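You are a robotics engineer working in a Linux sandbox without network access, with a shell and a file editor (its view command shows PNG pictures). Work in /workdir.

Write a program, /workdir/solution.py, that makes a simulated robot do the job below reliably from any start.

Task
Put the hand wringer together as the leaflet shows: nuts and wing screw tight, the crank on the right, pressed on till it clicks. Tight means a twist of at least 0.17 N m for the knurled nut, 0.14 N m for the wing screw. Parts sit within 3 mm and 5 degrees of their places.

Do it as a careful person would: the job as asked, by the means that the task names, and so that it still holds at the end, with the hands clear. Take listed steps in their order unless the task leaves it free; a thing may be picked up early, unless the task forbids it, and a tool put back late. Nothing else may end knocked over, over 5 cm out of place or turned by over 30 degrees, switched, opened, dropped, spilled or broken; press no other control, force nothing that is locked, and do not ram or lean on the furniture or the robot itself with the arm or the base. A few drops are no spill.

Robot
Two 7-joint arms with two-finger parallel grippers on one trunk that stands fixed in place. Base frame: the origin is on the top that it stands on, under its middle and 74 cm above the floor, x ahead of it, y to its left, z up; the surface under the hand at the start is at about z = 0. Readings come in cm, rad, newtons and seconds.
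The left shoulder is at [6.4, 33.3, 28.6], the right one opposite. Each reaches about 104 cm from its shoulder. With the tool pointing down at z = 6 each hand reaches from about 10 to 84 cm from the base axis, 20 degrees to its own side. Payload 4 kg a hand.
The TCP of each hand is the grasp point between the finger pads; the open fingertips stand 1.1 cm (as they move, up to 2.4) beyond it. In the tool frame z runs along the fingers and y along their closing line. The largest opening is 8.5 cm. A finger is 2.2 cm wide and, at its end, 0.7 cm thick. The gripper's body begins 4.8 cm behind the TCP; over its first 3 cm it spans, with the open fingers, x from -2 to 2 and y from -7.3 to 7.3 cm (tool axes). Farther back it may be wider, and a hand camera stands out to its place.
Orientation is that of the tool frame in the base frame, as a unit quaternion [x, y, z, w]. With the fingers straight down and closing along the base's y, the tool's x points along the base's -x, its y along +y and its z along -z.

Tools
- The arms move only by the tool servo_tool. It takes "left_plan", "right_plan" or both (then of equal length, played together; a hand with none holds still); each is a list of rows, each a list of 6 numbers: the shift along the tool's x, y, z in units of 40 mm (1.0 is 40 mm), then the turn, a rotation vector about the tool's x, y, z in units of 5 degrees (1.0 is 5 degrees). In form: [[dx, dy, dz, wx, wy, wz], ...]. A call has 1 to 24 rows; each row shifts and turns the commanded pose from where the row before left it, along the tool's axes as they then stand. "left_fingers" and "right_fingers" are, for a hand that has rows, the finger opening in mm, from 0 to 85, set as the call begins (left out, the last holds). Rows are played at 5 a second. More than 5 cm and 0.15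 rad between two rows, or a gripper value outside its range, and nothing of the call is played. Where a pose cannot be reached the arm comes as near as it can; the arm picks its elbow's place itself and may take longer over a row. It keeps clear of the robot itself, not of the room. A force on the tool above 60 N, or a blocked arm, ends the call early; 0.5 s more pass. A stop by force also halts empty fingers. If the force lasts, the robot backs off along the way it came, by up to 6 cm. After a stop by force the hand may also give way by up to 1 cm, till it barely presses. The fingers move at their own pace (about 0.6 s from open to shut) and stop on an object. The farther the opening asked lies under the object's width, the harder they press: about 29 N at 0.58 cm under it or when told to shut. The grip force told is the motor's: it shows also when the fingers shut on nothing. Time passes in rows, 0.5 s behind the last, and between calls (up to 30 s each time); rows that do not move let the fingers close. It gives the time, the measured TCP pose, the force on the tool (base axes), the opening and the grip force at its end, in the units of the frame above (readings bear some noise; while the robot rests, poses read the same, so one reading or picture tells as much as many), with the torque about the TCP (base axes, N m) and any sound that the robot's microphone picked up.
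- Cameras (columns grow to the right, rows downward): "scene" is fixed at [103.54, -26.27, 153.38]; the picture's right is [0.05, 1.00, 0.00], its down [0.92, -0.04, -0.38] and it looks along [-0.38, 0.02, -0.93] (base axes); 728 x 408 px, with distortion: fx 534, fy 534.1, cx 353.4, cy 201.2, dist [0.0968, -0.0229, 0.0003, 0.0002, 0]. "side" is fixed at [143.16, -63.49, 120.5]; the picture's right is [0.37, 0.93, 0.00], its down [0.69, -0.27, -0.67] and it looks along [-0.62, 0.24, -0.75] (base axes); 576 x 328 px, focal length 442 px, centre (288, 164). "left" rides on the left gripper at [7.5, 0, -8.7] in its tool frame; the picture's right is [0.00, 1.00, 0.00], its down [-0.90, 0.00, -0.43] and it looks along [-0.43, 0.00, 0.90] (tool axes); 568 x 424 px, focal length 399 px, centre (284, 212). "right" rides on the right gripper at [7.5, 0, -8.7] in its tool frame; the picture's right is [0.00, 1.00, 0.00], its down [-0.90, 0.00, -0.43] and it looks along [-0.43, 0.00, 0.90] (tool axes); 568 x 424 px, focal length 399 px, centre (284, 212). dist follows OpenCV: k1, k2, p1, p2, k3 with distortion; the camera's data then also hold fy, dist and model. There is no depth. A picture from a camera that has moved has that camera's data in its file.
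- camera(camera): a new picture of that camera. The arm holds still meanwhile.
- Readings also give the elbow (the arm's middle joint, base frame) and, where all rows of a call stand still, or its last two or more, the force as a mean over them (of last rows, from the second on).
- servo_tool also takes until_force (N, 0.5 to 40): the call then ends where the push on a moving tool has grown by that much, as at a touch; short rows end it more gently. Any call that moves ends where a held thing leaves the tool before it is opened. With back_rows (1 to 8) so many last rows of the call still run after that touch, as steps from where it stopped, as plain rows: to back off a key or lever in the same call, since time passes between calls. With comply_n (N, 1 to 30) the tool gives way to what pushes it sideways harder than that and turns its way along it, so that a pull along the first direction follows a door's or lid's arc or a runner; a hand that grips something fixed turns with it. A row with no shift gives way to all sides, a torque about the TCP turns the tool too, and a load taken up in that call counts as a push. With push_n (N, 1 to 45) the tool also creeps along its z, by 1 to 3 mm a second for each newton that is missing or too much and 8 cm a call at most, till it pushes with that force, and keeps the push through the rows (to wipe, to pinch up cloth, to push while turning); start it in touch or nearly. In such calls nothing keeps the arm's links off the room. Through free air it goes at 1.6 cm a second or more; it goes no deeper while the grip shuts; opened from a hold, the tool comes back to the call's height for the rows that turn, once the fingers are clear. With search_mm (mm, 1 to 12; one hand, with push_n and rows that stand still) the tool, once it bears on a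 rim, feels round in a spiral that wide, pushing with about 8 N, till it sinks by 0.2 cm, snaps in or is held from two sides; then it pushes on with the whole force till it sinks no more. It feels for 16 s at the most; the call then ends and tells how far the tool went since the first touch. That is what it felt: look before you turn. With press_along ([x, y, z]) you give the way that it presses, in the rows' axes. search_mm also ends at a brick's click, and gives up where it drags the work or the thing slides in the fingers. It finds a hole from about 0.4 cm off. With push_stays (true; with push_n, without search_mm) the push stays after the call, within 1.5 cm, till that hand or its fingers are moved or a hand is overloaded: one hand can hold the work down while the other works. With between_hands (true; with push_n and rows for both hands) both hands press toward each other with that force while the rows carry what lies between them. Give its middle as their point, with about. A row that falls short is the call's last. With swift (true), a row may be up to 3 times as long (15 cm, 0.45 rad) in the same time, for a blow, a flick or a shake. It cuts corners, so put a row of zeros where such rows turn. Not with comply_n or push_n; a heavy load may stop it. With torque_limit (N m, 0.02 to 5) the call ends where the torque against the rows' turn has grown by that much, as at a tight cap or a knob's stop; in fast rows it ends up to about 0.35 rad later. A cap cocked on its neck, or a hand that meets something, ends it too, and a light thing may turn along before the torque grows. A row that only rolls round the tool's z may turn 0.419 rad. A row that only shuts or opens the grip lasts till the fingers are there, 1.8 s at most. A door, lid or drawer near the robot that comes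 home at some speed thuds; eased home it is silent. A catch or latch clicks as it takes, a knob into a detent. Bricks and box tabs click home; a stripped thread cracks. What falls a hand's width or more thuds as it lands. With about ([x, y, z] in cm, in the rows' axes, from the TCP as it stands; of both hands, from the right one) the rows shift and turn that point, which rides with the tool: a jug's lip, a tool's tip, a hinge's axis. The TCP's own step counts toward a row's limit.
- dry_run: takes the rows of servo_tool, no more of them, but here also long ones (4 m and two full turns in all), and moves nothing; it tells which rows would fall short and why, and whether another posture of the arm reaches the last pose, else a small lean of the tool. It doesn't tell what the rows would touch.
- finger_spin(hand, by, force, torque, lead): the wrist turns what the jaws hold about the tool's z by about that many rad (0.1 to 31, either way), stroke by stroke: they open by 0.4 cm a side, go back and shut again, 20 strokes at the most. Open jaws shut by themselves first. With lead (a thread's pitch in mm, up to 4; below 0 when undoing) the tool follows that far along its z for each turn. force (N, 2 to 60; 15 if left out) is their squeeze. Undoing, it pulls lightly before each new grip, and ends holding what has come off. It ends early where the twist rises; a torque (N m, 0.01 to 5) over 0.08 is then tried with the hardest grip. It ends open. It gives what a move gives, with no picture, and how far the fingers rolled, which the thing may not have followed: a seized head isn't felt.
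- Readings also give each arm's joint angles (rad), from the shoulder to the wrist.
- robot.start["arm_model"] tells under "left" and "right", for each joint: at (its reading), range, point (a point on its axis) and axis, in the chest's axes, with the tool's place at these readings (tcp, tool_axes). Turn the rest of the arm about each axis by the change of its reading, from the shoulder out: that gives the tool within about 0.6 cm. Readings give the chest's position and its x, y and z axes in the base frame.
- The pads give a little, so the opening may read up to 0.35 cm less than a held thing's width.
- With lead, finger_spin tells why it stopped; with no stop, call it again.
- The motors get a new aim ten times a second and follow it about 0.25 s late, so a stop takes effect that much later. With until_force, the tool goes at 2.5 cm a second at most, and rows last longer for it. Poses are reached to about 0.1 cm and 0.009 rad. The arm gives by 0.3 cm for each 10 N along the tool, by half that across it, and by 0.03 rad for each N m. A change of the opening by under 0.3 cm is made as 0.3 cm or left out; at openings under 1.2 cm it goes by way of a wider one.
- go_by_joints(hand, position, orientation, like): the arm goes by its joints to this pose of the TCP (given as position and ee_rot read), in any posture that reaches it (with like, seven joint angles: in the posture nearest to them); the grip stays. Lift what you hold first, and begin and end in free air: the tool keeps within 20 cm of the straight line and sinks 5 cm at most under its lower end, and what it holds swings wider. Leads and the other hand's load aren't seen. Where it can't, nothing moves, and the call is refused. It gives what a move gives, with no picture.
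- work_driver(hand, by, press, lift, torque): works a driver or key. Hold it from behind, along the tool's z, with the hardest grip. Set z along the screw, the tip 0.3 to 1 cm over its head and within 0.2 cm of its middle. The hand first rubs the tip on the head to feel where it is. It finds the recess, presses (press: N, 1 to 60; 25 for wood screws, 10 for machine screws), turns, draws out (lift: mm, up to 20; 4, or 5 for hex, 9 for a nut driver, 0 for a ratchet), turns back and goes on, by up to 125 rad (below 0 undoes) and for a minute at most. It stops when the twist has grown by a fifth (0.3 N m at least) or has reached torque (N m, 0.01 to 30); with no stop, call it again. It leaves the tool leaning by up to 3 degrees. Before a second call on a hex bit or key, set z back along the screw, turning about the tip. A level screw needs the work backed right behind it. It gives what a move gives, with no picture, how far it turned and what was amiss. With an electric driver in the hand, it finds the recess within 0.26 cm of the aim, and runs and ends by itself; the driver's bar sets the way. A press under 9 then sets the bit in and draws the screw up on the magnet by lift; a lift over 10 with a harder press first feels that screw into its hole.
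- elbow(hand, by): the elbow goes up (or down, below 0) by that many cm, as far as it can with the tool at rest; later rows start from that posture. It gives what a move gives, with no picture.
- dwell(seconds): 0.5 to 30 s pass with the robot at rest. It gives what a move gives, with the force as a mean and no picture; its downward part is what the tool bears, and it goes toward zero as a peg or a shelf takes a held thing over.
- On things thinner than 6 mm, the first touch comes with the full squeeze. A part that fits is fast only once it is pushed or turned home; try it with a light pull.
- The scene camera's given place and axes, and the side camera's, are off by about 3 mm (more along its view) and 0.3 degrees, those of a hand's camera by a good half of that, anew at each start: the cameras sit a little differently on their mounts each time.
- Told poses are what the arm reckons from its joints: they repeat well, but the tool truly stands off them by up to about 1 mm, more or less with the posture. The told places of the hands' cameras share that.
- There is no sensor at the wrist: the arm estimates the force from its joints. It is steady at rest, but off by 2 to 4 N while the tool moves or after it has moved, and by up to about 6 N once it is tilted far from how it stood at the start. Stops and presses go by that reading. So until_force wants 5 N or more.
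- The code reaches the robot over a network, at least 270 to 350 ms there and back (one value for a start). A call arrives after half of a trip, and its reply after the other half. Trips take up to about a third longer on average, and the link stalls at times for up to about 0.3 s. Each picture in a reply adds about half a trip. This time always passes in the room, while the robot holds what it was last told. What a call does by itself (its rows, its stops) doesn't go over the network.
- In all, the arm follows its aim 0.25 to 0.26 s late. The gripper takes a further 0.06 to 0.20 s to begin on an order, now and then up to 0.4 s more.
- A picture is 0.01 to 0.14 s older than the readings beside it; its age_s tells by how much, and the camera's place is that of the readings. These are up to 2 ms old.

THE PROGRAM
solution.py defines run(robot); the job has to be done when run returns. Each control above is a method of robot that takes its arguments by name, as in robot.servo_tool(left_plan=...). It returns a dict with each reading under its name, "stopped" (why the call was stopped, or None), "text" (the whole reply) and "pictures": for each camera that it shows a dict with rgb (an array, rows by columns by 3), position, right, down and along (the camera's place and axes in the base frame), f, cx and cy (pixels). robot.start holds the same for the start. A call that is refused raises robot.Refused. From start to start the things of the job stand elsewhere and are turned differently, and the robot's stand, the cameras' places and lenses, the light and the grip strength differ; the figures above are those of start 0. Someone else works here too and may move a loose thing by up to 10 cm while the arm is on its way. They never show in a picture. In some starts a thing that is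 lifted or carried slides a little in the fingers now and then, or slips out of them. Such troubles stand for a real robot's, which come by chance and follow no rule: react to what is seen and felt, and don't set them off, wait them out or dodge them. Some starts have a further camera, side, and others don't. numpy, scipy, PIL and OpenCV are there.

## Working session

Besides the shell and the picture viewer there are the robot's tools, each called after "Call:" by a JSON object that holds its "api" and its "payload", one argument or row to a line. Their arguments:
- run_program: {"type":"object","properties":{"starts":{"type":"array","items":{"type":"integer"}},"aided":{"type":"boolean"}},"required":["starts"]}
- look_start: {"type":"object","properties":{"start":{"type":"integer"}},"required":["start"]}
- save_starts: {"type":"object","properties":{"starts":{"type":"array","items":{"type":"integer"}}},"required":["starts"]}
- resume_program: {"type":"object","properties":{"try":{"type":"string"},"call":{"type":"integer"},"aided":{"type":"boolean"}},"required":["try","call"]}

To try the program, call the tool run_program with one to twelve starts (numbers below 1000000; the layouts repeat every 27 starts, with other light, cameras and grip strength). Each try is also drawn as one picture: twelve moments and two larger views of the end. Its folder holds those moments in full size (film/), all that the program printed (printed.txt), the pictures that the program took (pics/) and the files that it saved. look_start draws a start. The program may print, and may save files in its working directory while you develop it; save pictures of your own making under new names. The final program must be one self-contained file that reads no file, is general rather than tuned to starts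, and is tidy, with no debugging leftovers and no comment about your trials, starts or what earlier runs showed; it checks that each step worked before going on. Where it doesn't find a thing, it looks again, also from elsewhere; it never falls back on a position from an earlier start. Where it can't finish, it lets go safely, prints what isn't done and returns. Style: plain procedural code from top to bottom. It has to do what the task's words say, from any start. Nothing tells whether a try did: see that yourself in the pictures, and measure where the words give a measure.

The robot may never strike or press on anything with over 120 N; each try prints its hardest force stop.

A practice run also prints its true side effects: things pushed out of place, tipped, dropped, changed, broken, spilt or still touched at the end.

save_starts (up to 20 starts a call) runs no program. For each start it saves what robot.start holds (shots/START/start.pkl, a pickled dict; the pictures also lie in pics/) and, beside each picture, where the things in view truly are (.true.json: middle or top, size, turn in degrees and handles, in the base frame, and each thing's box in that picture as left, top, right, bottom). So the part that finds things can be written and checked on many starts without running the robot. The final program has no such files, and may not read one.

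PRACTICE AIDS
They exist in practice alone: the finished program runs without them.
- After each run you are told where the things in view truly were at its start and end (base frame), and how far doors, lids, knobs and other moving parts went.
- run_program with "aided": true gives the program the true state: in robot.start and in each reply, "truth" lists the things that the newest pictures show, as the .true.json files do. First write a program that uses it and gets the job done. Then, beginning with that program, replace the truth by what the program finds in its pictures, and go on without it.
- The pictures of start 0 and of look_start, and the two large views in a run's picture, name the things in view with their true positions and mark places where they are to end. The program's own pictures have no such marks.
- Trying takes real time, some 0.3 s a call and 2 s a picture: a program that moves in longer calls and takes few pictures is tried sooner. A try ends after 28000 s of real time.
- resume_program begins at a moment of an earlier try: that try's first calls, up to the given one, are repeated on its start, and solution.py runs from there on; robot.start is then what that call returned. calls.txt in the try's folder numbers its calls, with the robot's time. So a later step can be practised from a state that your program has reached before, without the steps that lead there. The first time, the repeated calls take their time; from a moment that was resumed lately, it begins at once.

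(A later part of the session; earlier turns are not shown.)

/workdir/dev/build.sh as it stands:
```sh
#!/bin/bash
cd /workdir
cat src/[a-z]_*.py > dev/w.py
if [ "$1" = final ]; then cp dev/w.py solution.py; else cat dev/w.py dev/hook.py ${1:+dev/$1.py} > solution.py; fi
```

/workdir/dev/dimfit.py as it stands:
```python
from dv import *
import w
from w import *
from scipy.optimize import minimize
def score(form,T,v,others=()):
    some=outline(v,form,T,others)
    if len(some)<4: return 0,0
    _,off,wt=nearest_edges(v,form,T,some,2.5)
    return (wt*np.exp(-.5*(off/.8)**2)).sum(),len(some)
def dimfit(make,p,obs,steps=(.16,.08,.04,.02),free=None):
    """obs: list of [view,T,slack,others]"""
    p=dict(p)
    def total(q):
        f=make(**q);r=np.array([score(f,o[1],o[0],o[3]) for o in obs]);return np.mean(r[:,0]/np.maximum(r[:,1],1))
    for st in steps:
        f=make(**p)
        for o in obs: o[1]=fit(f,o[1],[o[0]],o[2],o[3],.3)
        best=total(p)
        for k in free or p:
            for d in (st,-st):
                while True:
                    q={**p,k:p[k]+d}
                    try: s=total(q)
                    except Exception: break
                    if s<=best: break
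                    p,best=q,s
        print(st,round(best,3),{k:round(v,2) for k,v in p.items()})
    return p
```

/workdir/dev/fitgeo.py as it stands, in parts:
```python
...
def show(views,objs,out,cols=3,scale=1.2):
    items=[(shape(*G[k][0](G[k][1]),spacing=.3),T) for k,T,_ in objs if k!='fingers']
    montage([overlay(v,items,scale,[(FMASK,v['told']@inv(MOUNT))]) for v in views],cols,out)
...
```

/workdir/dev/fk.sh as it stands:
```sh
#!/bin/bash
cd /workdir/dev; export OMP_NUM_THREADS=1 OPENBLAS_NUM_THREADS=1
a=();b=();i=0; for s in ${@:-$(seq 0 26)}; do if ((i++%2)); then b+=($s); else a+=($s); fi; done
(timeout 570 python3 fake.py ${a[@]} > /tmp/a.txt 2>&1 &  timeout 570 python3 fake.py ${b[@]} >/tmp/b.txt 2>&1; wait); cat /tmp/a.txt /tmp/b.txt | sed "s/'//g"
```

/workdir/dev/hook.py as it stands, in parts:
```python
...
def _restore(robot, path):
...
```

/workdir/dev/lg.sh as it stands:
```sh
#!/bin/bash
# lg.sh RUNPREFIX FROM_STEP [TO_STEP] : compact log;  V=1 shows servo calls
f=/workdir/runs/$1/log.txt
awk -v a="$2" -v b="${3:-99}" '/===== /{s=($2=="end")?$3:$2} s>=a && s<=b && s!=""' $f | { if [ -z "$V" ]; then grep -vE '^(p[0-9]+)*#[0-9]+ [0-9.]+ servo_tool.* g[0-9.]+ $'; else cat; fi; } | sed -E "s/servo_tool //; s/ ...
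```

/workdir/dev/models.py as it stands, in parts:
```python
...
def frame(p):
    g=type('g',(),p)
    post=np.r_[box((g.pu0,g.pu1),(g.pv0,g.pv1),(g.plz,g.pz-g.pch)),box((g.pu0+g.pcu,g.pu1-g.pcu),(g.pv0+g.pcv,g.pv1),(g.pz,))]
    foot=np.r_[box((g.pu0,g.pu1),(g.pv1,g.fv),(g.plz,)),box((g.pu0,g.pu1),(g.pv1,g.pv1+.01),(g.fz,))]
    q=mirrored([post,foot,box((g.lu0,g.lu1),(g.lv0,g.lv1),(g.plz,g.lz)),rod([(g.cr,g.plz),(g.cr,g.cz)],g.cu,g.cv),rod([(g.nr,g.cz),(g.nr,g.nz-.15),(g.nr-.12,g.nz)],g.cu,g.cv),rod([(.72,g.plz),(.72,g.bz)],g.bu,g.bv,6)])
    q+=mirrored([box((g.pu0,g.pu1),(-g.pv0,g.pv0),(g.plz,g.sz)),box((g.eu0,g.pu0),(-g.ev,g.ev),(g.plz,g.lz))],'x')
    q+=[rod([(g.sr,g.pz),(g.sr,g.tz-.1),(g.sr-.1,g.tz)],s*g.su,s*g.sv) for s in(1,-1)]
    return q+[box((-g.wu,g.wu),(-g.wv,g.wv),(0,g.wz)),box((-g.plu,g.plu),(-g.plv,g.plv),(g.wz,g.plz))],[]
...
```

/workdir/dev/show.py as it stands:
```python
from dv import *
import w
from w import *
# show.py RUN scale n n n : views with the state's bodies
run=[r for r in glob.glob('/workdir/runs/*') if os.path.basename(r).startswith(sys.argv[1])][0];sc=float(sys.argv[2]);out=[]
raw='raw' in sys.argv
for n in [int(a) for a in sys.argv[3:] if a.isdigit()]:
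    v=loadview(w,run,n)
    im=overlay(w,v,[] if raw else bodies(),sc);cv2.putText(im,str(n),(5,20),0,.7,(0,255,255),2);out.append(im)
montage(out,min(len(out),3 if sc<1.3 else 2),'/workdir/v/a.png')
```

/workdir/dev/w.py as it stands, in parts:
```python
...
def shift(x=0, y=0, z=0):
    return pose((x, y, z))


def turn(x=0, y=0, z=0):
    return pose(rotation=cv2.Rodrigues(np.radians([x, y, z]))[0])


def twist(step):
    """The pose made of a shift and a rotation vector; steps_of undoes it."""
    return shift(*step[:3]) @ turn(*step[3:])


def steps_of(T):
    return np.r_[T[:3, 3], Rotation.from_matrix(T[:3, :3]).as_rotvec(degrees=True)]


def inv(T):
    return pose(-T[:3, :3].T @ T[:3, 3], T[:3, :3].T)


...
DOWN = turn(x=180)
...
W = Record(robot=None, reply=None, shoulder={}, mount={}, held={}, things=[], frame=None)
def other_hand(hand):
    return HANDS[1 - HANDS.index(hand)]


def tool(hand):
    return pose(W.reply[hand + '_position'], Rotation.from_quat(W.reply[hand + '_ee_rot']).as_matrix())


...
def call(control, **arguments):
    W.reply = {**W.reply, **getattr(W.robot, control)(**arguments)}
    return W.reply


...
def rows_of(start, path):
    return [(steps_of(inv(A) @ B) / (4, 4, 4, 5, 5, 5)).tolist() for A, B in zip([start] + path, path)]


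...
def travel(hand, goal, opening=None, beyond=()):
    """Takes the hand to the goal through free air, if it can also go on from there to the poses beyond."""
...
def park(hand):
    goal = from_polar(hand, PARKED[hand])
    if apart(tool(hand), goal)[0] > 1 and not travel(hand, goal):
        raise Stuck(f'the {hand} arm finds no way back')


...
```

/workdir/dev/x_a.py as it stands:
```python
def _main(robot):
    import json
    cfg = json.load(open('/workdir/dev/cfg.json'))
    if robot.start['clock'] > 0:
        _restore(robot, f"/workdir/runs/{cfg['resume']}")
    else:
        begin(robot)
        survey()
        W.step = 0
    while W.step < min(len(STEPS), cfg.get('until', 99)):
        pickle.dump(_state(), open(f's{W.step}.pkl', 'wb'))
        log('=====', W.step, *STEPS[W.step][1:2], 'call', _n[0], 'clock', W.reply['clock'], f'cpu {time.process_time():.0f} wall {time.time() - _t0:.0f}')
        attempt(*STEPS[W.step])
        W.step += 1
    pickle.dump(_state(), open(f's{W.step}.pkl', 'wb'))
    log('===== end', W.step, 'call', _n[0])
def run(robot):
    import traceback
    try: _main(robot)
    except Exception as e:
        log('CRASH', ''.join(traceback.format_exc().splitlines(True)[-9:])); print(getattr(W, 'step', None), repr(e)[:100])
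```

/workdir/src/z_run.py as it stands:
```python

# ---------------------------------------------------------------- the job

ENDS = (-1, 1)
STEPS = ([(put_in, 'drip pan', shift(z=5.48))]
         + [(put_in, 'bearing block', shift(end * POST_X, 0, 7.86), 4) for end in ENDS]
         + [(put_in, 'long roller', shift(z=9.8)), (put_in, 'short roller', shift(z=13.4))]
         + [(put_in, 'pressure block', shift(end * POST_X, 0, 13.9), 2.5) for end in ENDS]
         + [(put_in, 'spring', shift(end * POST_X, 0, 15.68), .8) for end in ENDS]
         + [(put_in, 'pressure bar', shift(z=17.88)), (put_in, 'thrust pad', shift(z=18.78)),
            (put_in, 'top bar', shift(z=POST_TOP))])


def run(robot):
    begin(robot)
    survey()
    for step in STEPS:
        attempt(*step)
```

Call:
{"api": "run_program", "payload": {
  "starts": [2,9,20]
}}

```text
start 2: the program ran to its end; ended at 334 s after 185 calls; force stops 0; side effects: none; picture: runs/013_start2/film.png
truly, at the start (base frame, cm): drip pan middle [30.6, 6.8, 0.8], turned 136.0 degrees; bearing block middle [19.5, -36.6, 2.8], turned 109.0 degrees; bearing block middle [16.1, -19.8, 2.8], turned 135.0 degrees; long roller middle [67.3, -40.2, 2.2], turned -135.0 degrees; short roller middle [42.6, -15.4, 2.2], turned -135.0 degrees; pressure block middle [27.0, -16.7, 1.5], turned 132.0 degrees; pressure block middle [19.8, -15.4, 1.5], turned 144.0 degrees; coil spring middle [11.3, -8.4, 1.1], turned 103.0 degrees; coil spring middle [15.5, -5.0, 1.1], turned 172.0 degrees; pressure bar middle [55.1, -11.1, 0.8], turned 135.0 degrees; thrust pad middle [27.9, -9.4, 0.5], turned 114.0 degrees; top bar middle [78.8, -38.6, 1.0], turned 134.0 degrees; feed board middle [68.9, -52.3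, 0.6], turned 137.0 degrees; feed board middle [54.2, -54.3, 0.6], turned 147.0 degrees; knurled nut middle [7.5, -13.6, 0.8], turned 159.0 degrees; knurled nut middle [18.2, 5.7, 0.8], turned 157.0 degrees
truly, at the end (base frame, cm): drip pan middle [39.6, -31.1, 6.3], turned -45.0 degrees; bearing block middle [48.8, -40.3, 10.7], turned 135.0 degrees; bearing block middle [-37.8, -13.1, 1.8], turned 63.0 degrees; long roller middle [67.3, -40.2, 2.2], turned -135.0 degrees; short roller middle [42.6, -15.4, 2.2], turned -135.0 degrees; pressure block middle [27.0, -16.7, 1.5], turned 132.0 degrees; pressure block middle [19.8, -15.4, 1.5], turned 144.0 degrees; coil spring middle [11.3, -8.4, 1.1], turned 103.0 degrees; coil spring middle [15.5, -5.0, 1.1], turned 172.0 degrees; pressure bar middle [55.1, -11.1, 0.8], turned 135.0 degrees; thrust pad middle [27.9, -9.4, 0.5], turned 114.0 degrees; top bar middle [78.8, -38.6, 1.0], turned 134.0 degrees; feed board middle [68.9, -52.3, 0.6], turned 137.0 degrees; feed board middle [54.2, -54.3, 0.6], turned 147.0 degrees; knurled nut middle [7.5, -13.8, 0.8], turned 161.0 degrees; knurled nut middle [18.2, 5.7, 0.8], turned 157.0 degrees
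2 Stuck('the bearing block is nowhere to be seen')

start 9: the program ran to its end; ended at 331 s after 165 calls; force stops 0; side effects: none; picture: runs/013_start9/film.png
truly, at the start (base frame, cm): drip pan middle [30.0, 8.1, 0.8], turned 129.0 degrees; bearing block middle [22.2, -31.4, 2.8], turned 132.0 degrees; bearing block middle [10.0, -21.3, 2.8], turned 142.0 degrees; long roller middle [67.3, -40.2, 2.2], turned -135.0 degrees; short roller middle [42.6, -15.4, 2.2], turned -135.0 degrees; pressure block middle [17.8, -19.1, 1.5], turned 134.0 degrees; pressure block middle [18.5, -10.8, 1.5], turned 130.0 degrees; coil spring middle [12.8, -14.0, 1.1], turned 141.0 degrees; coil spring middle [10.0, -4.6, 1.1], turned 109.0 degrees; pressure bar middle [52.8, -11.0, 0.8], turned 142.0 degrees; thrust pad middle [25.7, -12.5, 0.5], turned 140.0 degrees; top bar middle [75.5, -34.0, 1.0], turned 133.0 degrees; feed board middle [67.8, -53.5, 0.6], turned 140.0 degrees; feed board middle [56.4, -56.7, 0.6], turned 136.0 degrees; knurled nut middle [4.7, -24.9, 0.8], turned 113.0 degrees; knurled nut middle [18.8, 6.5, 0.8], turned 160.0 degrees
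truly, at the end (base frame, cm): drip pan middle [39.7, -31.0, 6.3], turned -45.0 degrees; bearing block middle [30.4, -21.9, 10.7], turned 135.0 degrees; bearing block middle [48.9, -40.3, 10.7], turned 135.0 degrees; long roller middle [38.9, -30.4, 9.7], turned -135.0 degrees; short roller middle [42.6, -15.4, 2.2], turned -135.0 degrees; pressure block middle [17.8, -19.1, 1.5], turned 134.0 degrees; pressure block middle [18.5, -10.8, 1.5], turned 130.0 degrees; coil spring middle [12.8, -14.0, 1.1], turned 141.0 degrees; coil spring middle [10.0, -4.6, 1.1], turned 109.0 degrees; pressure bar middle [52.8, -11.0, 0.8], turned 142.0 degrees; thrust pad middle [25.7, -12.5, 0.5], turned 140.0 degrees; top bar middle [75.5, -34.0, 1.0], turned 133.0 degrees; feed board middle [67.8, -53.5, 0.6], turned 140.0 degrees; feed board middle [56.4, -56.7, 0.6], turned 136.0 degrees; knurled nut middle [4.7, -24.9, 0.8], turned 113.0 degrees; knurled nut middle [18.8, 6.5, 0.8], turned 160.0 degrees
4 Stuck('the short roller is out of reach')

start 20: the program ran to its end; ended at 354 s after 196 calls; force stops 0; side effects: none; picture: runs/013_start20/film.png
truly, at the start (base frame, cm): drip pan middle [29.4, 9.5, 0.8], turned 126.0 degrees; bearing block middle [23.7, -33.6, 2.8], turned 164.0 degrees; bearing block middle [17.3, -24.5, 2.8], turned 144.0 degrees; long roller middle [67.3, -40.2, 2.2], turned -135.0 degrees; short roller middle [42.6, -15.4, 2.2], turned -135.0 degrees; pressure block middle [25.3, -18.4, 1.5], turned 114.0 degrees; pressure block middle [16.3, -12.4, 1.5], turned 103.0 degrees; coil spring middle [13.1, -5.3, 1.1], turned 101.0 degrees; coil spring middle [4.6, -14.2, 1.1], turned 149.0 degrees; pressure bar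 middle [55.7, -14.9, 0.8], turned 136.0 degrees; thrust pad middle [27.5, -11.5, 0.5], turned 159.0 degrees; top bar middle [78.6, -37.0, 1.0], turned 136.0 degrees; feed board middle [66.3, -50.6, 0.6], turned 143.0 degrees; feed board middle [59.8, -57.5, 0.6], turned 131.0 degrees; knurled nut middle [6.8, -23.1, 0.8], turned 106.0 degrees; knurled nut middle [15.9, 3.8, 0.8], turned 127.0 degrees
truly, at the end (base frame, cm): drip pan middle [39.5, -31.2, 6.3], turned -45.0 degrees; bearing block middle [30.4, -21.9, 10.7], turned 135.0 degrees; bearing block middle [48.8, -40.4, 10.7], turned 135.0 degrees; long roller middle [38.8, -30.4, 9.7], turned -135.0 degrees; short roller middle [39.6, -31.1, 13.3], turned -135.0 degrees; pressure block middle [25.3, -18.4, 1.5], turned 114.0 degrees; pressure block middle [16.3, -12.4, 1.5], turned 103.0 degrees; coil spring middle [13.1, -5.3, 1.1], turned 101.0 degrees; coil spring middle [4.6, -14.2, 1.1], turned 149.0 degrees; pressure bar middle [55.7, -14.9, 0.8], turned 136.0 degrees; thrust pad middle [27.5, -11.5, 0.5], turned 159.0 degrees; top bar middle [78.6, -37.0, 1.0], turned 136.0 degrees; feed board middle [66.3, -50.6, 0.6], turned 143.0 degrees; feed board middle [59.8, -57.5, 0.6], turned 131.0 degrees; knurled nut middle [6.8, -23.1, 0.8], turned 106.0 degrees; knurled nut middle [15.9, 3.8, 0.8], turned 127.0 degrees
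5 Stuck('the pressure block is out of reach')
```

```bash
cd /workdir; V=1 dev/lg.sh 013_start2 2 | sed -E 's/F\[[^]]*\]//' | cut -c1-170 | head -42
```

```text
===== 2 bearing block call 89 clock 180.1 cpu 35 wall 298
plan bearing block left 0.0 [10.41 18.14 6.62] [179.99 -0.16 -116.79]
#91 184.8 {right: 18} [-6.42 22.67 41.81] [-179.73 -0.17 -175.19]  w3.71 g0.1 
#93 190.9 {left: 24, left_fingers: 64.0} [10.51 18.15 12.65] [-179.89 -0.06 -116.64]  w6.43 g0.1 
p94 check bearing block 0.0 0.78 [0. 0. 0. 0. 0. 0.]
again bearing block 12 0.0 None
#96 194.4 {left: 7, left_fingers: 85.0} [11.02 9.92 26.89] [179.92 -0.26 -75.04]  w8.53 g0.1 
p97again bearing block 15 0.16 [24.63 11.08 -0.11] [-0.13 0.09 -0.42]
#99 199.8 {left: 18} [37.92 -39.65 37.88] [179.81 0.05 -150.01]  w8.53 g0.1 
#101 202.6 {right: 7, right_fingers: 85.0} [-3.21 7.53 26.86] [-179.97 -0.38 -134.83]  w8.53 g0.2 
p102#104 205.0 {right: 4, right_fingers: 85.0} [-3.19 16.61 27.07] [-179.75 0.08 -135.06]  w8.53 g0.0 
p105#107 208.0 {right: 7} [-6.42 22.51 41.98] [179.97 -0.03 -174.93]  w8.53 g0.1 
#109 212.4 {left: 16, left_fingers: 85.0} [20.87 7.59 26.95] [-179.97 -0.5 -135.29]  w8.53 g0.0 
p110#112 215.1 {left: 5, left_fingers: 85.0} [21.91 8.86 24.78] [165.49 13.89 -136.51]  w8.53 g0.0 
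p113again bearing block 28 0.83 [24.6 8.6 -0.1] [-0.12 0.08 -0.12]
MISHAP something has been moved near the bearing block
plan bearing block left 0.0 [24.61 8.61 6.61] [-179.92 0.12 89.88]
#115 222.3 {left: 22, left_fingers: 64.0} [24.68 8.67 12.62] [-179.87 0.23 89.72]  w6.43 g0.0 
p116 check pressure block 0.86 0.68 [-0.01 -0.01 -0. 0. 0. 0.59]
 check pressure block 0.86 0.68 [-0.01 -0.01 -0. 0. 0. 0.56]
 check bearing block 0.96 0.78 [-0.07 -0. 0. 0. 0.01 0.47]
#117 224.2 {left: 3, left_fingers: 43.0} [24.55 8.57 9.14] [179.79 0. 90.34]  w4.32 g0.0 
#118 226.2 {left: 6, until_force: 7} [24.52 8.62 6.63] [-179.82 0.34 90.34]  w4.32 g0.1 
#119 228.1 {left: 3, left_fingers: 22.0} [24.52 8.62 6.62] [-179.86 0.23 90.34]  w2.24 g0.1 
#120 229.6 {left: 2, left_fingers: 43.0} [24.53 8.62 6.62] [-179.86 0.23 90.34]  w4.32 g0.1 
#121 231.4 {left: 5} [24.56 8.65 13.63] [-179.86 0.23 90.34]  w4.32 g0.1 
MISHAP the fingers did not close on the bearing block
plan bearing block left 0.0 [24.54 8.61 6.62] [-179.92 0.12 90.34]
#123 232.9 {left: 2, left_fingers: 64.0} [24.53 8.63 12.55] [-179.86 0.23 90.34]  w6.43 g0.1 
p124 check pressure block 0.86 0.7 [0. -0.03 -0. -0. -0. 0.68]
 check pressure block 0.86 0.7 [0. -0.03 -0. -0. -0. 0.65]
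 check bearing block 0.01 0.77 [-0.06 -0.08 0. 0. -0. 0.48]
again bearing block 12 0.86 [30.65 14.63 -0.13] [-0.14 0.1 2.93]
MISHAP something has been moved near the bearing block
plan bearing block left 0.0 [30.66 14.65 6.58] [179.9 -0.14 -87.07]
#126 239.8 {left: 24, left_fingers: 64.0} [28.82 12.87 39.97] [179.83 -0.39 -142.63]  w6.43 g0.1 
#127 243.8 {left: 16, left_fingers: 64.0} [30.63 14.52 12.65] [179.69 -0.03 -86.94]  w6.43 g0.1 
p128 check bearing block 0.98 0.77 [-0. 0.07 0. 0.01 -0.01 0.1 ]
 check wing screw 0.81 0.3 [0. 0.07 -0. 0. 0. -0.2 ]
#129 245.6 {left: 3, left_fingers: 43.0} [30.7 14.78 9.12] [179.69 -0.03 -86.94]  w4.32 g0.1 
#130 247.6 {left: 6, until_force: 7} [30.67 14.74 6.6 ] [-179.74 -0.16 -86.94]  w4.32 g0.1 
#131 249.4 {left: 3, left_fingers: 22.0} [30.61 14.69 6.61] [-179.74 -0.16 -86.94]  w2.92 g40.0 
```

```bash
cd /workdir
dev/lg.sh 013_start9 1 | grep -E 'error|short|sits|plan|MISH|entry|====|relay|dry' | cut -c1-150 | head -40
```

```text
===== 1 bearing block call 78 clock 169.3 cpu 34 wall 264
plan bearing block right 2.0 [28.16 13.49 6.5 ] [179.94 23.94 -82.53]
entry 13.34 stop 4.05 top 14.11
 error [0.08 0.05 -0.08 -0.24 -0.09 0.18]
 error [0.02 -0.04 0.01 0.07 -0.11 -0.07]
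 short 5.39
 sits bearing block 0.83 0.29 [-0.19 -0.42 0.89 4.6 1.55 1.56] [-13.19 -0.42 8.75] [4.62 1.49 1.62]
===== 2 bearing block call 102 clock 214.3 cpu 35 wall 337
plan bearing block left 0.0 [28.09 14.2 6.65] [179.95 -0.06 -82.62]
MISHAP something has been moved near the bearing block
plan bearing block left 0.0 [12.14 12.37 6.67] [-179.96 0.08 86.1 ]
entry 13.32 stop 3.3 top 14.09
 error [0.2 0.03 0.22 -0.14 0.1 0.15]
 error [-0.08 -0.04 0.02 -0.15 0.19 0.18]
 error [0.15 -0.02 -0.04 -0.03 -0.26 0.08]
 short 0.12
 sits bearing block 0.79 0.31 [-0.44 0.22 0.83 -1.69 4.97 2.75] [12.56 0.22 8.69] [-1.57 5.01 2.68]
===== 3 long roller call 135 clock 276.8 cpu 37 wall 432
plan long roller right 0.0 [-26.98 -13.2 3.42] [-179.92 -0.05 179.96]
 check short roller 0.0 0.0 [0. 0. 0. 0. 0. 0.]
entry 7.19 stop 0.0 top 13.96
 error [0.02 -0. 0.13 0.19 0.02 0.05]
 short 0.53
 sits long roller 0.77 0.44 [-0.08 0. 0.03 0.07 0.16 -0.05] [-0.08 0. 9.83] [0.07 0.16 -0.05]
===== 4 short roller call 165 clock 331.1 cpu 39 wall 513
relay short roller
 thing, plan = fetch(things, W.frame.T @ seat, drop)
 relay(things[0], alike(things[0], seat), drop)
 File "solution.py", line 1092, in relay
<run_path>.Stuck: the short roller is out of reach
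```

```bash
cd /workdir && V=1 dev/lg.sh 013_start2 2 | cut -c1-190 | sed -n '43,56p'; V=1 dev/lg.sh 013_start9 1 1 | sed -n '/entry/,$p' | cut -c1-170; dev/lg.sh 013_start20 1 | grep -E 'error|short |sits|plan|MISH|entry|====|relay|dry' | cut -c1-120
```

```text
#132 251.0 {left: 4} [30.68 14.72 10.52] [-179.74 -0.16 -86.94] F[-0.7, 1.0, -2.1] w2.92 g38.9 
p133 in hand [0.9 0.73] [0.06 0. -0.11 -0. 0.07 0. ]
entry 13.47 stop 3.6 top 14.05
#135 257.7 {left: 24} [17.31 4.83 33.93] [179.99 0.02 138.29] F[-0.4, 0.6, 0.8] w2.18 g0.0 heard: thud, thud | stopped in row 24 (left hand): the held thing left the tool; the commanded pose
MISHAP the bearing block has slipped out of the fingers
again bearing block 12 0.0 None
#137 260.8 {left: 9, left_fingers: 85.0} [15.1 4.3 26.96] [-179.68 -0.06 -165.07] F[-1.5, 0.0, 2.5] w8.53 g0.0 
p138again bearing block 15 0.0 None
#140 265.8 {left: 16} [37.98 -39.55 37.79] [179.82 -0.06 -150.01] F[0.6, 0.9, 0.1] w8.53 g0.0 
#142 270.0 {right: 14, right_fingers: 85.0} [5.98 -6.35 26.93] [179.94 -0. -75.04] F[0.0, -0.9, 0.2] w8.53 g0.1 
p143#145 272.9 {right: 5, right_fingers: 85.0} [5.84 9.44 26.9 ] [179.67 -0.24 -75.04] F[0.5, 0.0, 0.3] w8.53 g0.0 
p146#148 277.2 {right: 14} [-6.52 22.5 41.87] [179.97 -0.03 -175.08] F[0.0, 0.7, 1.2] w8.53 g0.1 
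#150 281.6 {left: 15, left_fingers: 85.0} [28.61 -1.85 26.88] [179.98 0.31 105.06] F[-0.4, 0.6, 0.3] w8.53 g0.0 
p151#153 284.5 {left: 5, left_fingers: 85.0} [23.39 8.83 25.8 ] [162.95 -9.89 106.44] F[-0.4, 2.1, 1.4] w8.53 g0.0 
entry 13.34 stop 4.05 top 14.11
#91 197.8 {right: 24} [-13.02 -0.62 33.95] [179.7 24.75 -90.17] F[0.1, 0.5, 1.3] w2.92 g35.5 
#92 199.0 {right: 2} [-12.97 -0.66 30.04] [179.7 24.75 -90.17] F[1.3, 0.5, 0.9] w2.92 g36.4 
#93 200.6 {right: 3} [-12.97 -0.72 27.77] [-179.76 24.69 -89.9 ] F[1.3, 0.7, 1.1] w2.92 g35.8 
p94 on frame right [0.81 0.18] [-0.03 -0.09 0.01 -0.11 0.07 -0.06]
 in hand [0.87 0.68] [-0.01 -0. -0.01 0. 0.27 -0. ]
 error [0.08 0.05 -0.08 -0.24 -0.09 0.18]
#95 202.7 {right: 3} [-13.06 -0.82 27.82] [179.82 24.7 -90.14] F[1.4, 0.6, 0.9] w2.92 g36.6 
p96 on frame right [0.83 0.18] [-0.03 -0.07 0.02 -0.09 0.07 -0.03]
 in hand [0.86 0.68] [-0.02 0. -0.01 0. 0.01 -0. ]
 error [0.02 -0.04 0.01 0.07 -0.11 -0.07]
#97 208.0 {right: 24, until_force: 6} [-13.09 -0.76 23.8 ] [179.76 24.87 -90.11] F[-0.1, -0.4, 0.6] w2.92 g36.4 stopped in row 19 (right hand): FORCE
 short 5.39
p98 on frame right [0.86 0.18] [-0.04 -0.17 0.15 -0.26 0.06 -0.09]
 in hand [0.92 0.6 ] [0.02 -0. -0.03 0. -0.08 -0. ]
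#99 210.5 {right: 3, right_fingers: 37.0} [-13.09 -0.83 23.82] [179.76 24.87 -90.11] F[-0.1, -0.5, 0.9] w3.72 g0.1 heard: thud
#100 212.6 {right: 6} [-13.03 -0.79 28.88] [179.76 24.87 -90.11] F[0.3, 1.3, -0.1] w3.72 g0.1 
p101 on frame right [0.8 0.2] [-0.02 -0.08 0.02 -0.1 0.07 -0.03]
 sits bearing block 0.83 0.29 [-0.19 -0.42 0.89 4.6 1.55 1.56] [-13.19 -0.42 8.75] [4.62 1.49 1.62]
#102 214.3 {right: 1} [-13.03 -0.79 28.87] [179.76 24.87 -90.11] F[0.4, 1.3, -0.1] w3.72 g0.0 
===== 1 bearing block call 70 clock 145.2 cpu 33 wall 231
plan bearing block right 2.0 [20.54 10.41 6.58] [-179.93 24.01 -81.24]
entry 13.31 stop 4.05 top 14.09
 error [0.14 -0.08 -0.08 -0.06 0.18 0.14]
 error [-0.03 0.01 0.04 -0.06 0.18 0.13]
 short 0.19
 sits bearing block 0.74 0.38 [0.45 -0.17 -0.26 1.85 -4.85 0.96] [-12.55 -0.17 7.6 ] [1.81 -4.86 0.89]
===== 2 bearing block call 94 clock 190.9 cpu 34 wall 308
plan bearing block left 0.0 [20.43 11.12 6.73] [-179.94 0.01 -81.3 ]
MISHAP something has been moved near the bearing block
plan bearing block left 0.0 [9.41 13.08 6.71] [179.94 0.01 119.51]
entry 13.34 stop 3.45 top 14.11
 error [-0.11 0.06 0.03 -0.19 -0.08 0.03]
 error [0.09 -0.05 -0.1 0.28 0.08 -0.01]
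 error [-0.02 0.01 -0.02 -0.34 0.01 0. ]
 short 0.07
 sits bearing block 0.8 0.42 [0.44 0.36 0.45 -5.62 -5.05 -0.48] [13.44 0.36 8.31] [-5.61 -5.06 -0.23]
===== 3 long roller call 123 clock 244.0 cpu 36 wall 386
plan long roller right 0.0 [-27.02 -13.18 3.35] [179.99 0.06 179.99]
 check short roller 0.0 0.0 [0. 0. 0. 0. 0. 0.]
entry 6.59 stop 0.0 top 13.96
 error [-0.14 0.06 -0.24 -0.27 0.41 -0.05]
 error [0.01 -0.06 0.09 0.29 -0.21 -0.06]
 error [-0. 0.06 -0.14 -0.12 -0.42 0.31]
 short 0.06
 sits long roller 0.93 0.71 [0.06 0.06 0.02 0.07 -0.01 -0.02] [0.06 0.06 9.82] [0.07 -0.01 -0.02]
===== 4 short roller call 160 clock 304.0 cpu 38 wall 475
plan short roller left 1.0 [9.21 -13.18 3.38] [179.99 -11.95 179.91]
p165 check short roller 0.98 0.47 [0. -0.07 0. -0. 0. -0.05]
entry 2.99 stop 0.0 top 10.36
 error [0.06 -0.03 0.1 -0.2 0.16 0.1 ]
 error [0.01 0.05 0.01 0.24 -0.32 -0.1 ]
 error [-0.05 0.02 0.02 0.28 -0.34 -0.11]
 short 0.06
 sits short roller 0.51 0.76 [-0.28 0.05 2.15 0.26 -0.25 -0.24] [-0.28 0.05 15.55] [0.26 -0.24 -0.24]
===== 5 pressure block call 196 clock 353.6 cpu 40 wall 552
relay pressure block
 thing, plan = fetch(things, W.frame.T @ seat, drop)
 relay(things[0], alike(things[0], seat), drop)
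 File "solution.py", line 1092, in relay
```

```bash
cd /workdir && cat > dev/x_b.py <<'E'
def run(robot):
    _restore(robot, '/workdir/runs/013_start9/s4.pkl')
    global _log
    keep = _log; _log = open('calls.log', 'w')
    rng = np.random.default_rng(1)
    for hand, u in (('right', -13), ('left', 13)):
        park(other_hand(hand))
        home = W.frame.T @ shift(u, 0, 30) @ turn(z=90) @ DOWN
        travel(hand, home, 3.)
        C = home
        for name, zs in (('a', (.5, .25, 0)), ('b', (.4, .3, .2, .1, 0, 0)), ('c', (.5, .25, 0, 0, 0, 0)), ('d', (.6, 0)), ('e', (0, 0)), ('f', (.3, .25, .2, .15, .1, .05, 0, 0, 0))):
            R = []
            for k in range(8):
                G = home @ twist(rng.normal(size=6) * (.12, .12, .1, .3, .3, .3))
                call('servo_tool', **{hand + '_plan': rows_of(C, [shift(z=z) @ G for z in zs])}); C = G
                R.append(steps_of(inv(G) @ tool(hand)))
            print(hand, name, 'mean', np.mean(R, 0).round(2), 'sd', np.std(R, 0).round(3), file=keep)
        a = tool(hand); call('dwell', seconds=2); print('dwell', steps_of(inv(a) @ tool(hand)).round(2), file=keep)
E
dev/build.sh x_b
```

```text
(no output)
```

Call:
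{"api": "resume_program", "payload": {
  "try": "013_start9",
  "call": 165
}}

```text
start 9: the program ran to its end; ended at 531 s after 106 calls; force stops 0; side effects: none; picture: runs/014_start9/film.png
truly, at the start (base frame, cm): drip pan middle [30.0, 8.1, 0.8], turned 129.0 degrees; bearing block middle [22.2, -31.4, 2.8], turned 132.0 degrees; bearing block middle [10.0, -21.3, 2.8], turned 142.0 degrees; long roller middle [67.3, -40.2, 2.2], turned -135.0 degrees; short roller middle [42.6, -15.4, 2.2], turned -135.0 degrees; pressure block middle [17.8, -19.1, 1.5], turned 134.0 degrees; pressure block middle [18.5, -10.8, 1.5], turned 130.0 degrees; coil spring middle [12.8, -14.0, 1.1], turned 141.0 degrees; coil spring middle [10.0, -4.6, 1.1], turned 109.0 degrees; pressure bar middle [52.8, -11.0, 0.8], turned 142.0 degrees; thrust pad middle [25.7, -12.5, 0.5], turned 140.0 degrees; top bar middle [75.5, -34.0, 1.0], turned 133.0 degrees; feed board middle [67.8, -53.5, 0.6], turned 140.0 degrees; feed board middle [56.4, -56.7, 0.6], turned 136.0 degrees; knurled nut middle [4.7, -24.9, 0.8], turned 113.0 degrees; knurled nut middle [18.8, 6.5, 0.8], turned 160.0 degrees
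truly, at the end (base frame, cm): drip pan middle [39.7, -31.0, 6.3], turned -45.0 degrees; bearing block middle [30.4, -21.9, 10.7], turned 135.0 degrees; bearing block middle [48.9, -40.3, 10.7], turned 135.0 degrees; long roller middle [38.9, -30.4, 9.7], turned -135.0 degrees; short roller middle [42.6, -15.4, 2.2], turned -135.0 degrees; pressure block middle [17.8, -19.1, 1.5], turned 134.0 degrees; pressure block middle [18.5, -10.8, 1.5], turned 130.0 degrees; coil spring middle [12.8, -14.0, 1.1], turned 141.0 degrees; coil spring middle [10.0, -4.6, 1.1], turned 109.0 degrees; pressure bar middle [52.8, -11.0, 0.8], turned 142.0 degrees; thrust pad middle [25.7, -12.5, 0.5], turned 140.0 degrees; top bar middle [75.5, -34.0, 1.0], turned 133.0 degrees; feed board middle [67.8, -53.5, 0.6], turned 140.0 degrees; feed board middle [56.4, -56.7, 0.6], turned 136.0 degrees; knurled nut middle [4.7, -24.9, 0.8], turned 113.0 degrees; knurled nut middle [18.8, 6.5, 0.8], turned 160.0 degrees
```

```bash
cd /workdir; cat runs/014*/log.txt
```

```text
right a mean [ 0.    0.04  0.02 -0.03  0.17 -0.19] sd [0.03 0.02 0.03 0.15 0.17 0.11]
right b mean [ 0.01  0.05 -0.01  0.06  0.27 -0.  ] sd [0.01 0.02 0.02 0.16 0.15 0.16]
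right c mean [ 0.    0.06 -0.01  0.01  0.33 -0.18] sd [0.02 0.02 0.03 0.16 0.2  0.12]
right d mean [ 0.    0.06  0.01  0.09  0.17 -0.17] sd [0.03 0.04 0.01 0.12 0.15 0.07]
right e mean [ 0.02  0.07  0.   -0.16  0.17  0.02] sd [0.04 0.03 0.03 0.13 0.14 0.14]
right f mean [ 0.01  0.08 -0.02  0.05  0.19  0.05] sd [0.03 0.03 0.03 0.15 0.1  0.11]
dwell [ 0.   -0.   -0.01  0.    0.    0.  ]
left a mean [ 0.1   0.15 -0.08 -0.3   0.13  0.13] sd [0.03 0.02 0.03 0.16 0.08 0.16]
left b mean [ 0.09  0.18 -0.08 -0.26  0.21  0.18] sd [0.03 0.02 0.02 0.17 0.08 0.15]
left c mean [ 0.08  0.16 -0.07 -0.29  0.13  0.14] sd [0.02 0.03 0.02 0.15 0.15 0.1 ]
left d mean [ 0.07  0.16 -0.07 -0.21  0.14  0.12] sd [0.02 0.02 0.02 0.15 0.13 0.13]
left e mean [ 0.09  0.15 -0.06 -0.19  0.16  0.13] sd [0.02 0.03 0.03 0.17 0.13 0.13]
left f mean [ 0.06  0.15 -0.09 -0.27  0.25  0.15] sd [0.03 0.02 0.03 0.13 0.15 0.14]
dwell [0. 0. 0. 0. 0. 0.]
```

```bash
cd /workdir; grep -a -B2 'sits' runs/013_start20/log.txt | grep -ao '^p[0-9]*' | tr '\n' ' '; grep -a 'on frame' runs/013_start20/log.txt | grep -ao '^p[0-9p]*' | tr '\n' ' '; python3 dev/show.py 013_start20 1 raw $(grep -a -B1 'sits bear' runs/013_start20/log.txt | grep -ao '^p[0-9]*' | tr -d p) $(grep -a -B2 'sits short' runs/013_start20/log.txt | grep -ao '^p[0-9]*' | tr -d p) $(grep -a -B2 'error' runs/013_start20/log.txt | grep -ao '^p[0-9]*' | tr -d p | awk '$1>75 && $1<123' | sed -n '1p;3p')
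```

```text
p68 p69 p93 p122 p158 p159 p194 p195 p48p49 p50 p54 p55 p57 p58 p60 p61 p64 p65 p68 p69 p85 p87 p90 p93 p112 p114 p116 p119 p122 p138p139 p140 p143 p144 p146 p147 p149 p150 p154 p155 p158 p159 p175p176 p177 p180 p181 p183 p184 p186 p187 p190 p191 p194 p195 
```

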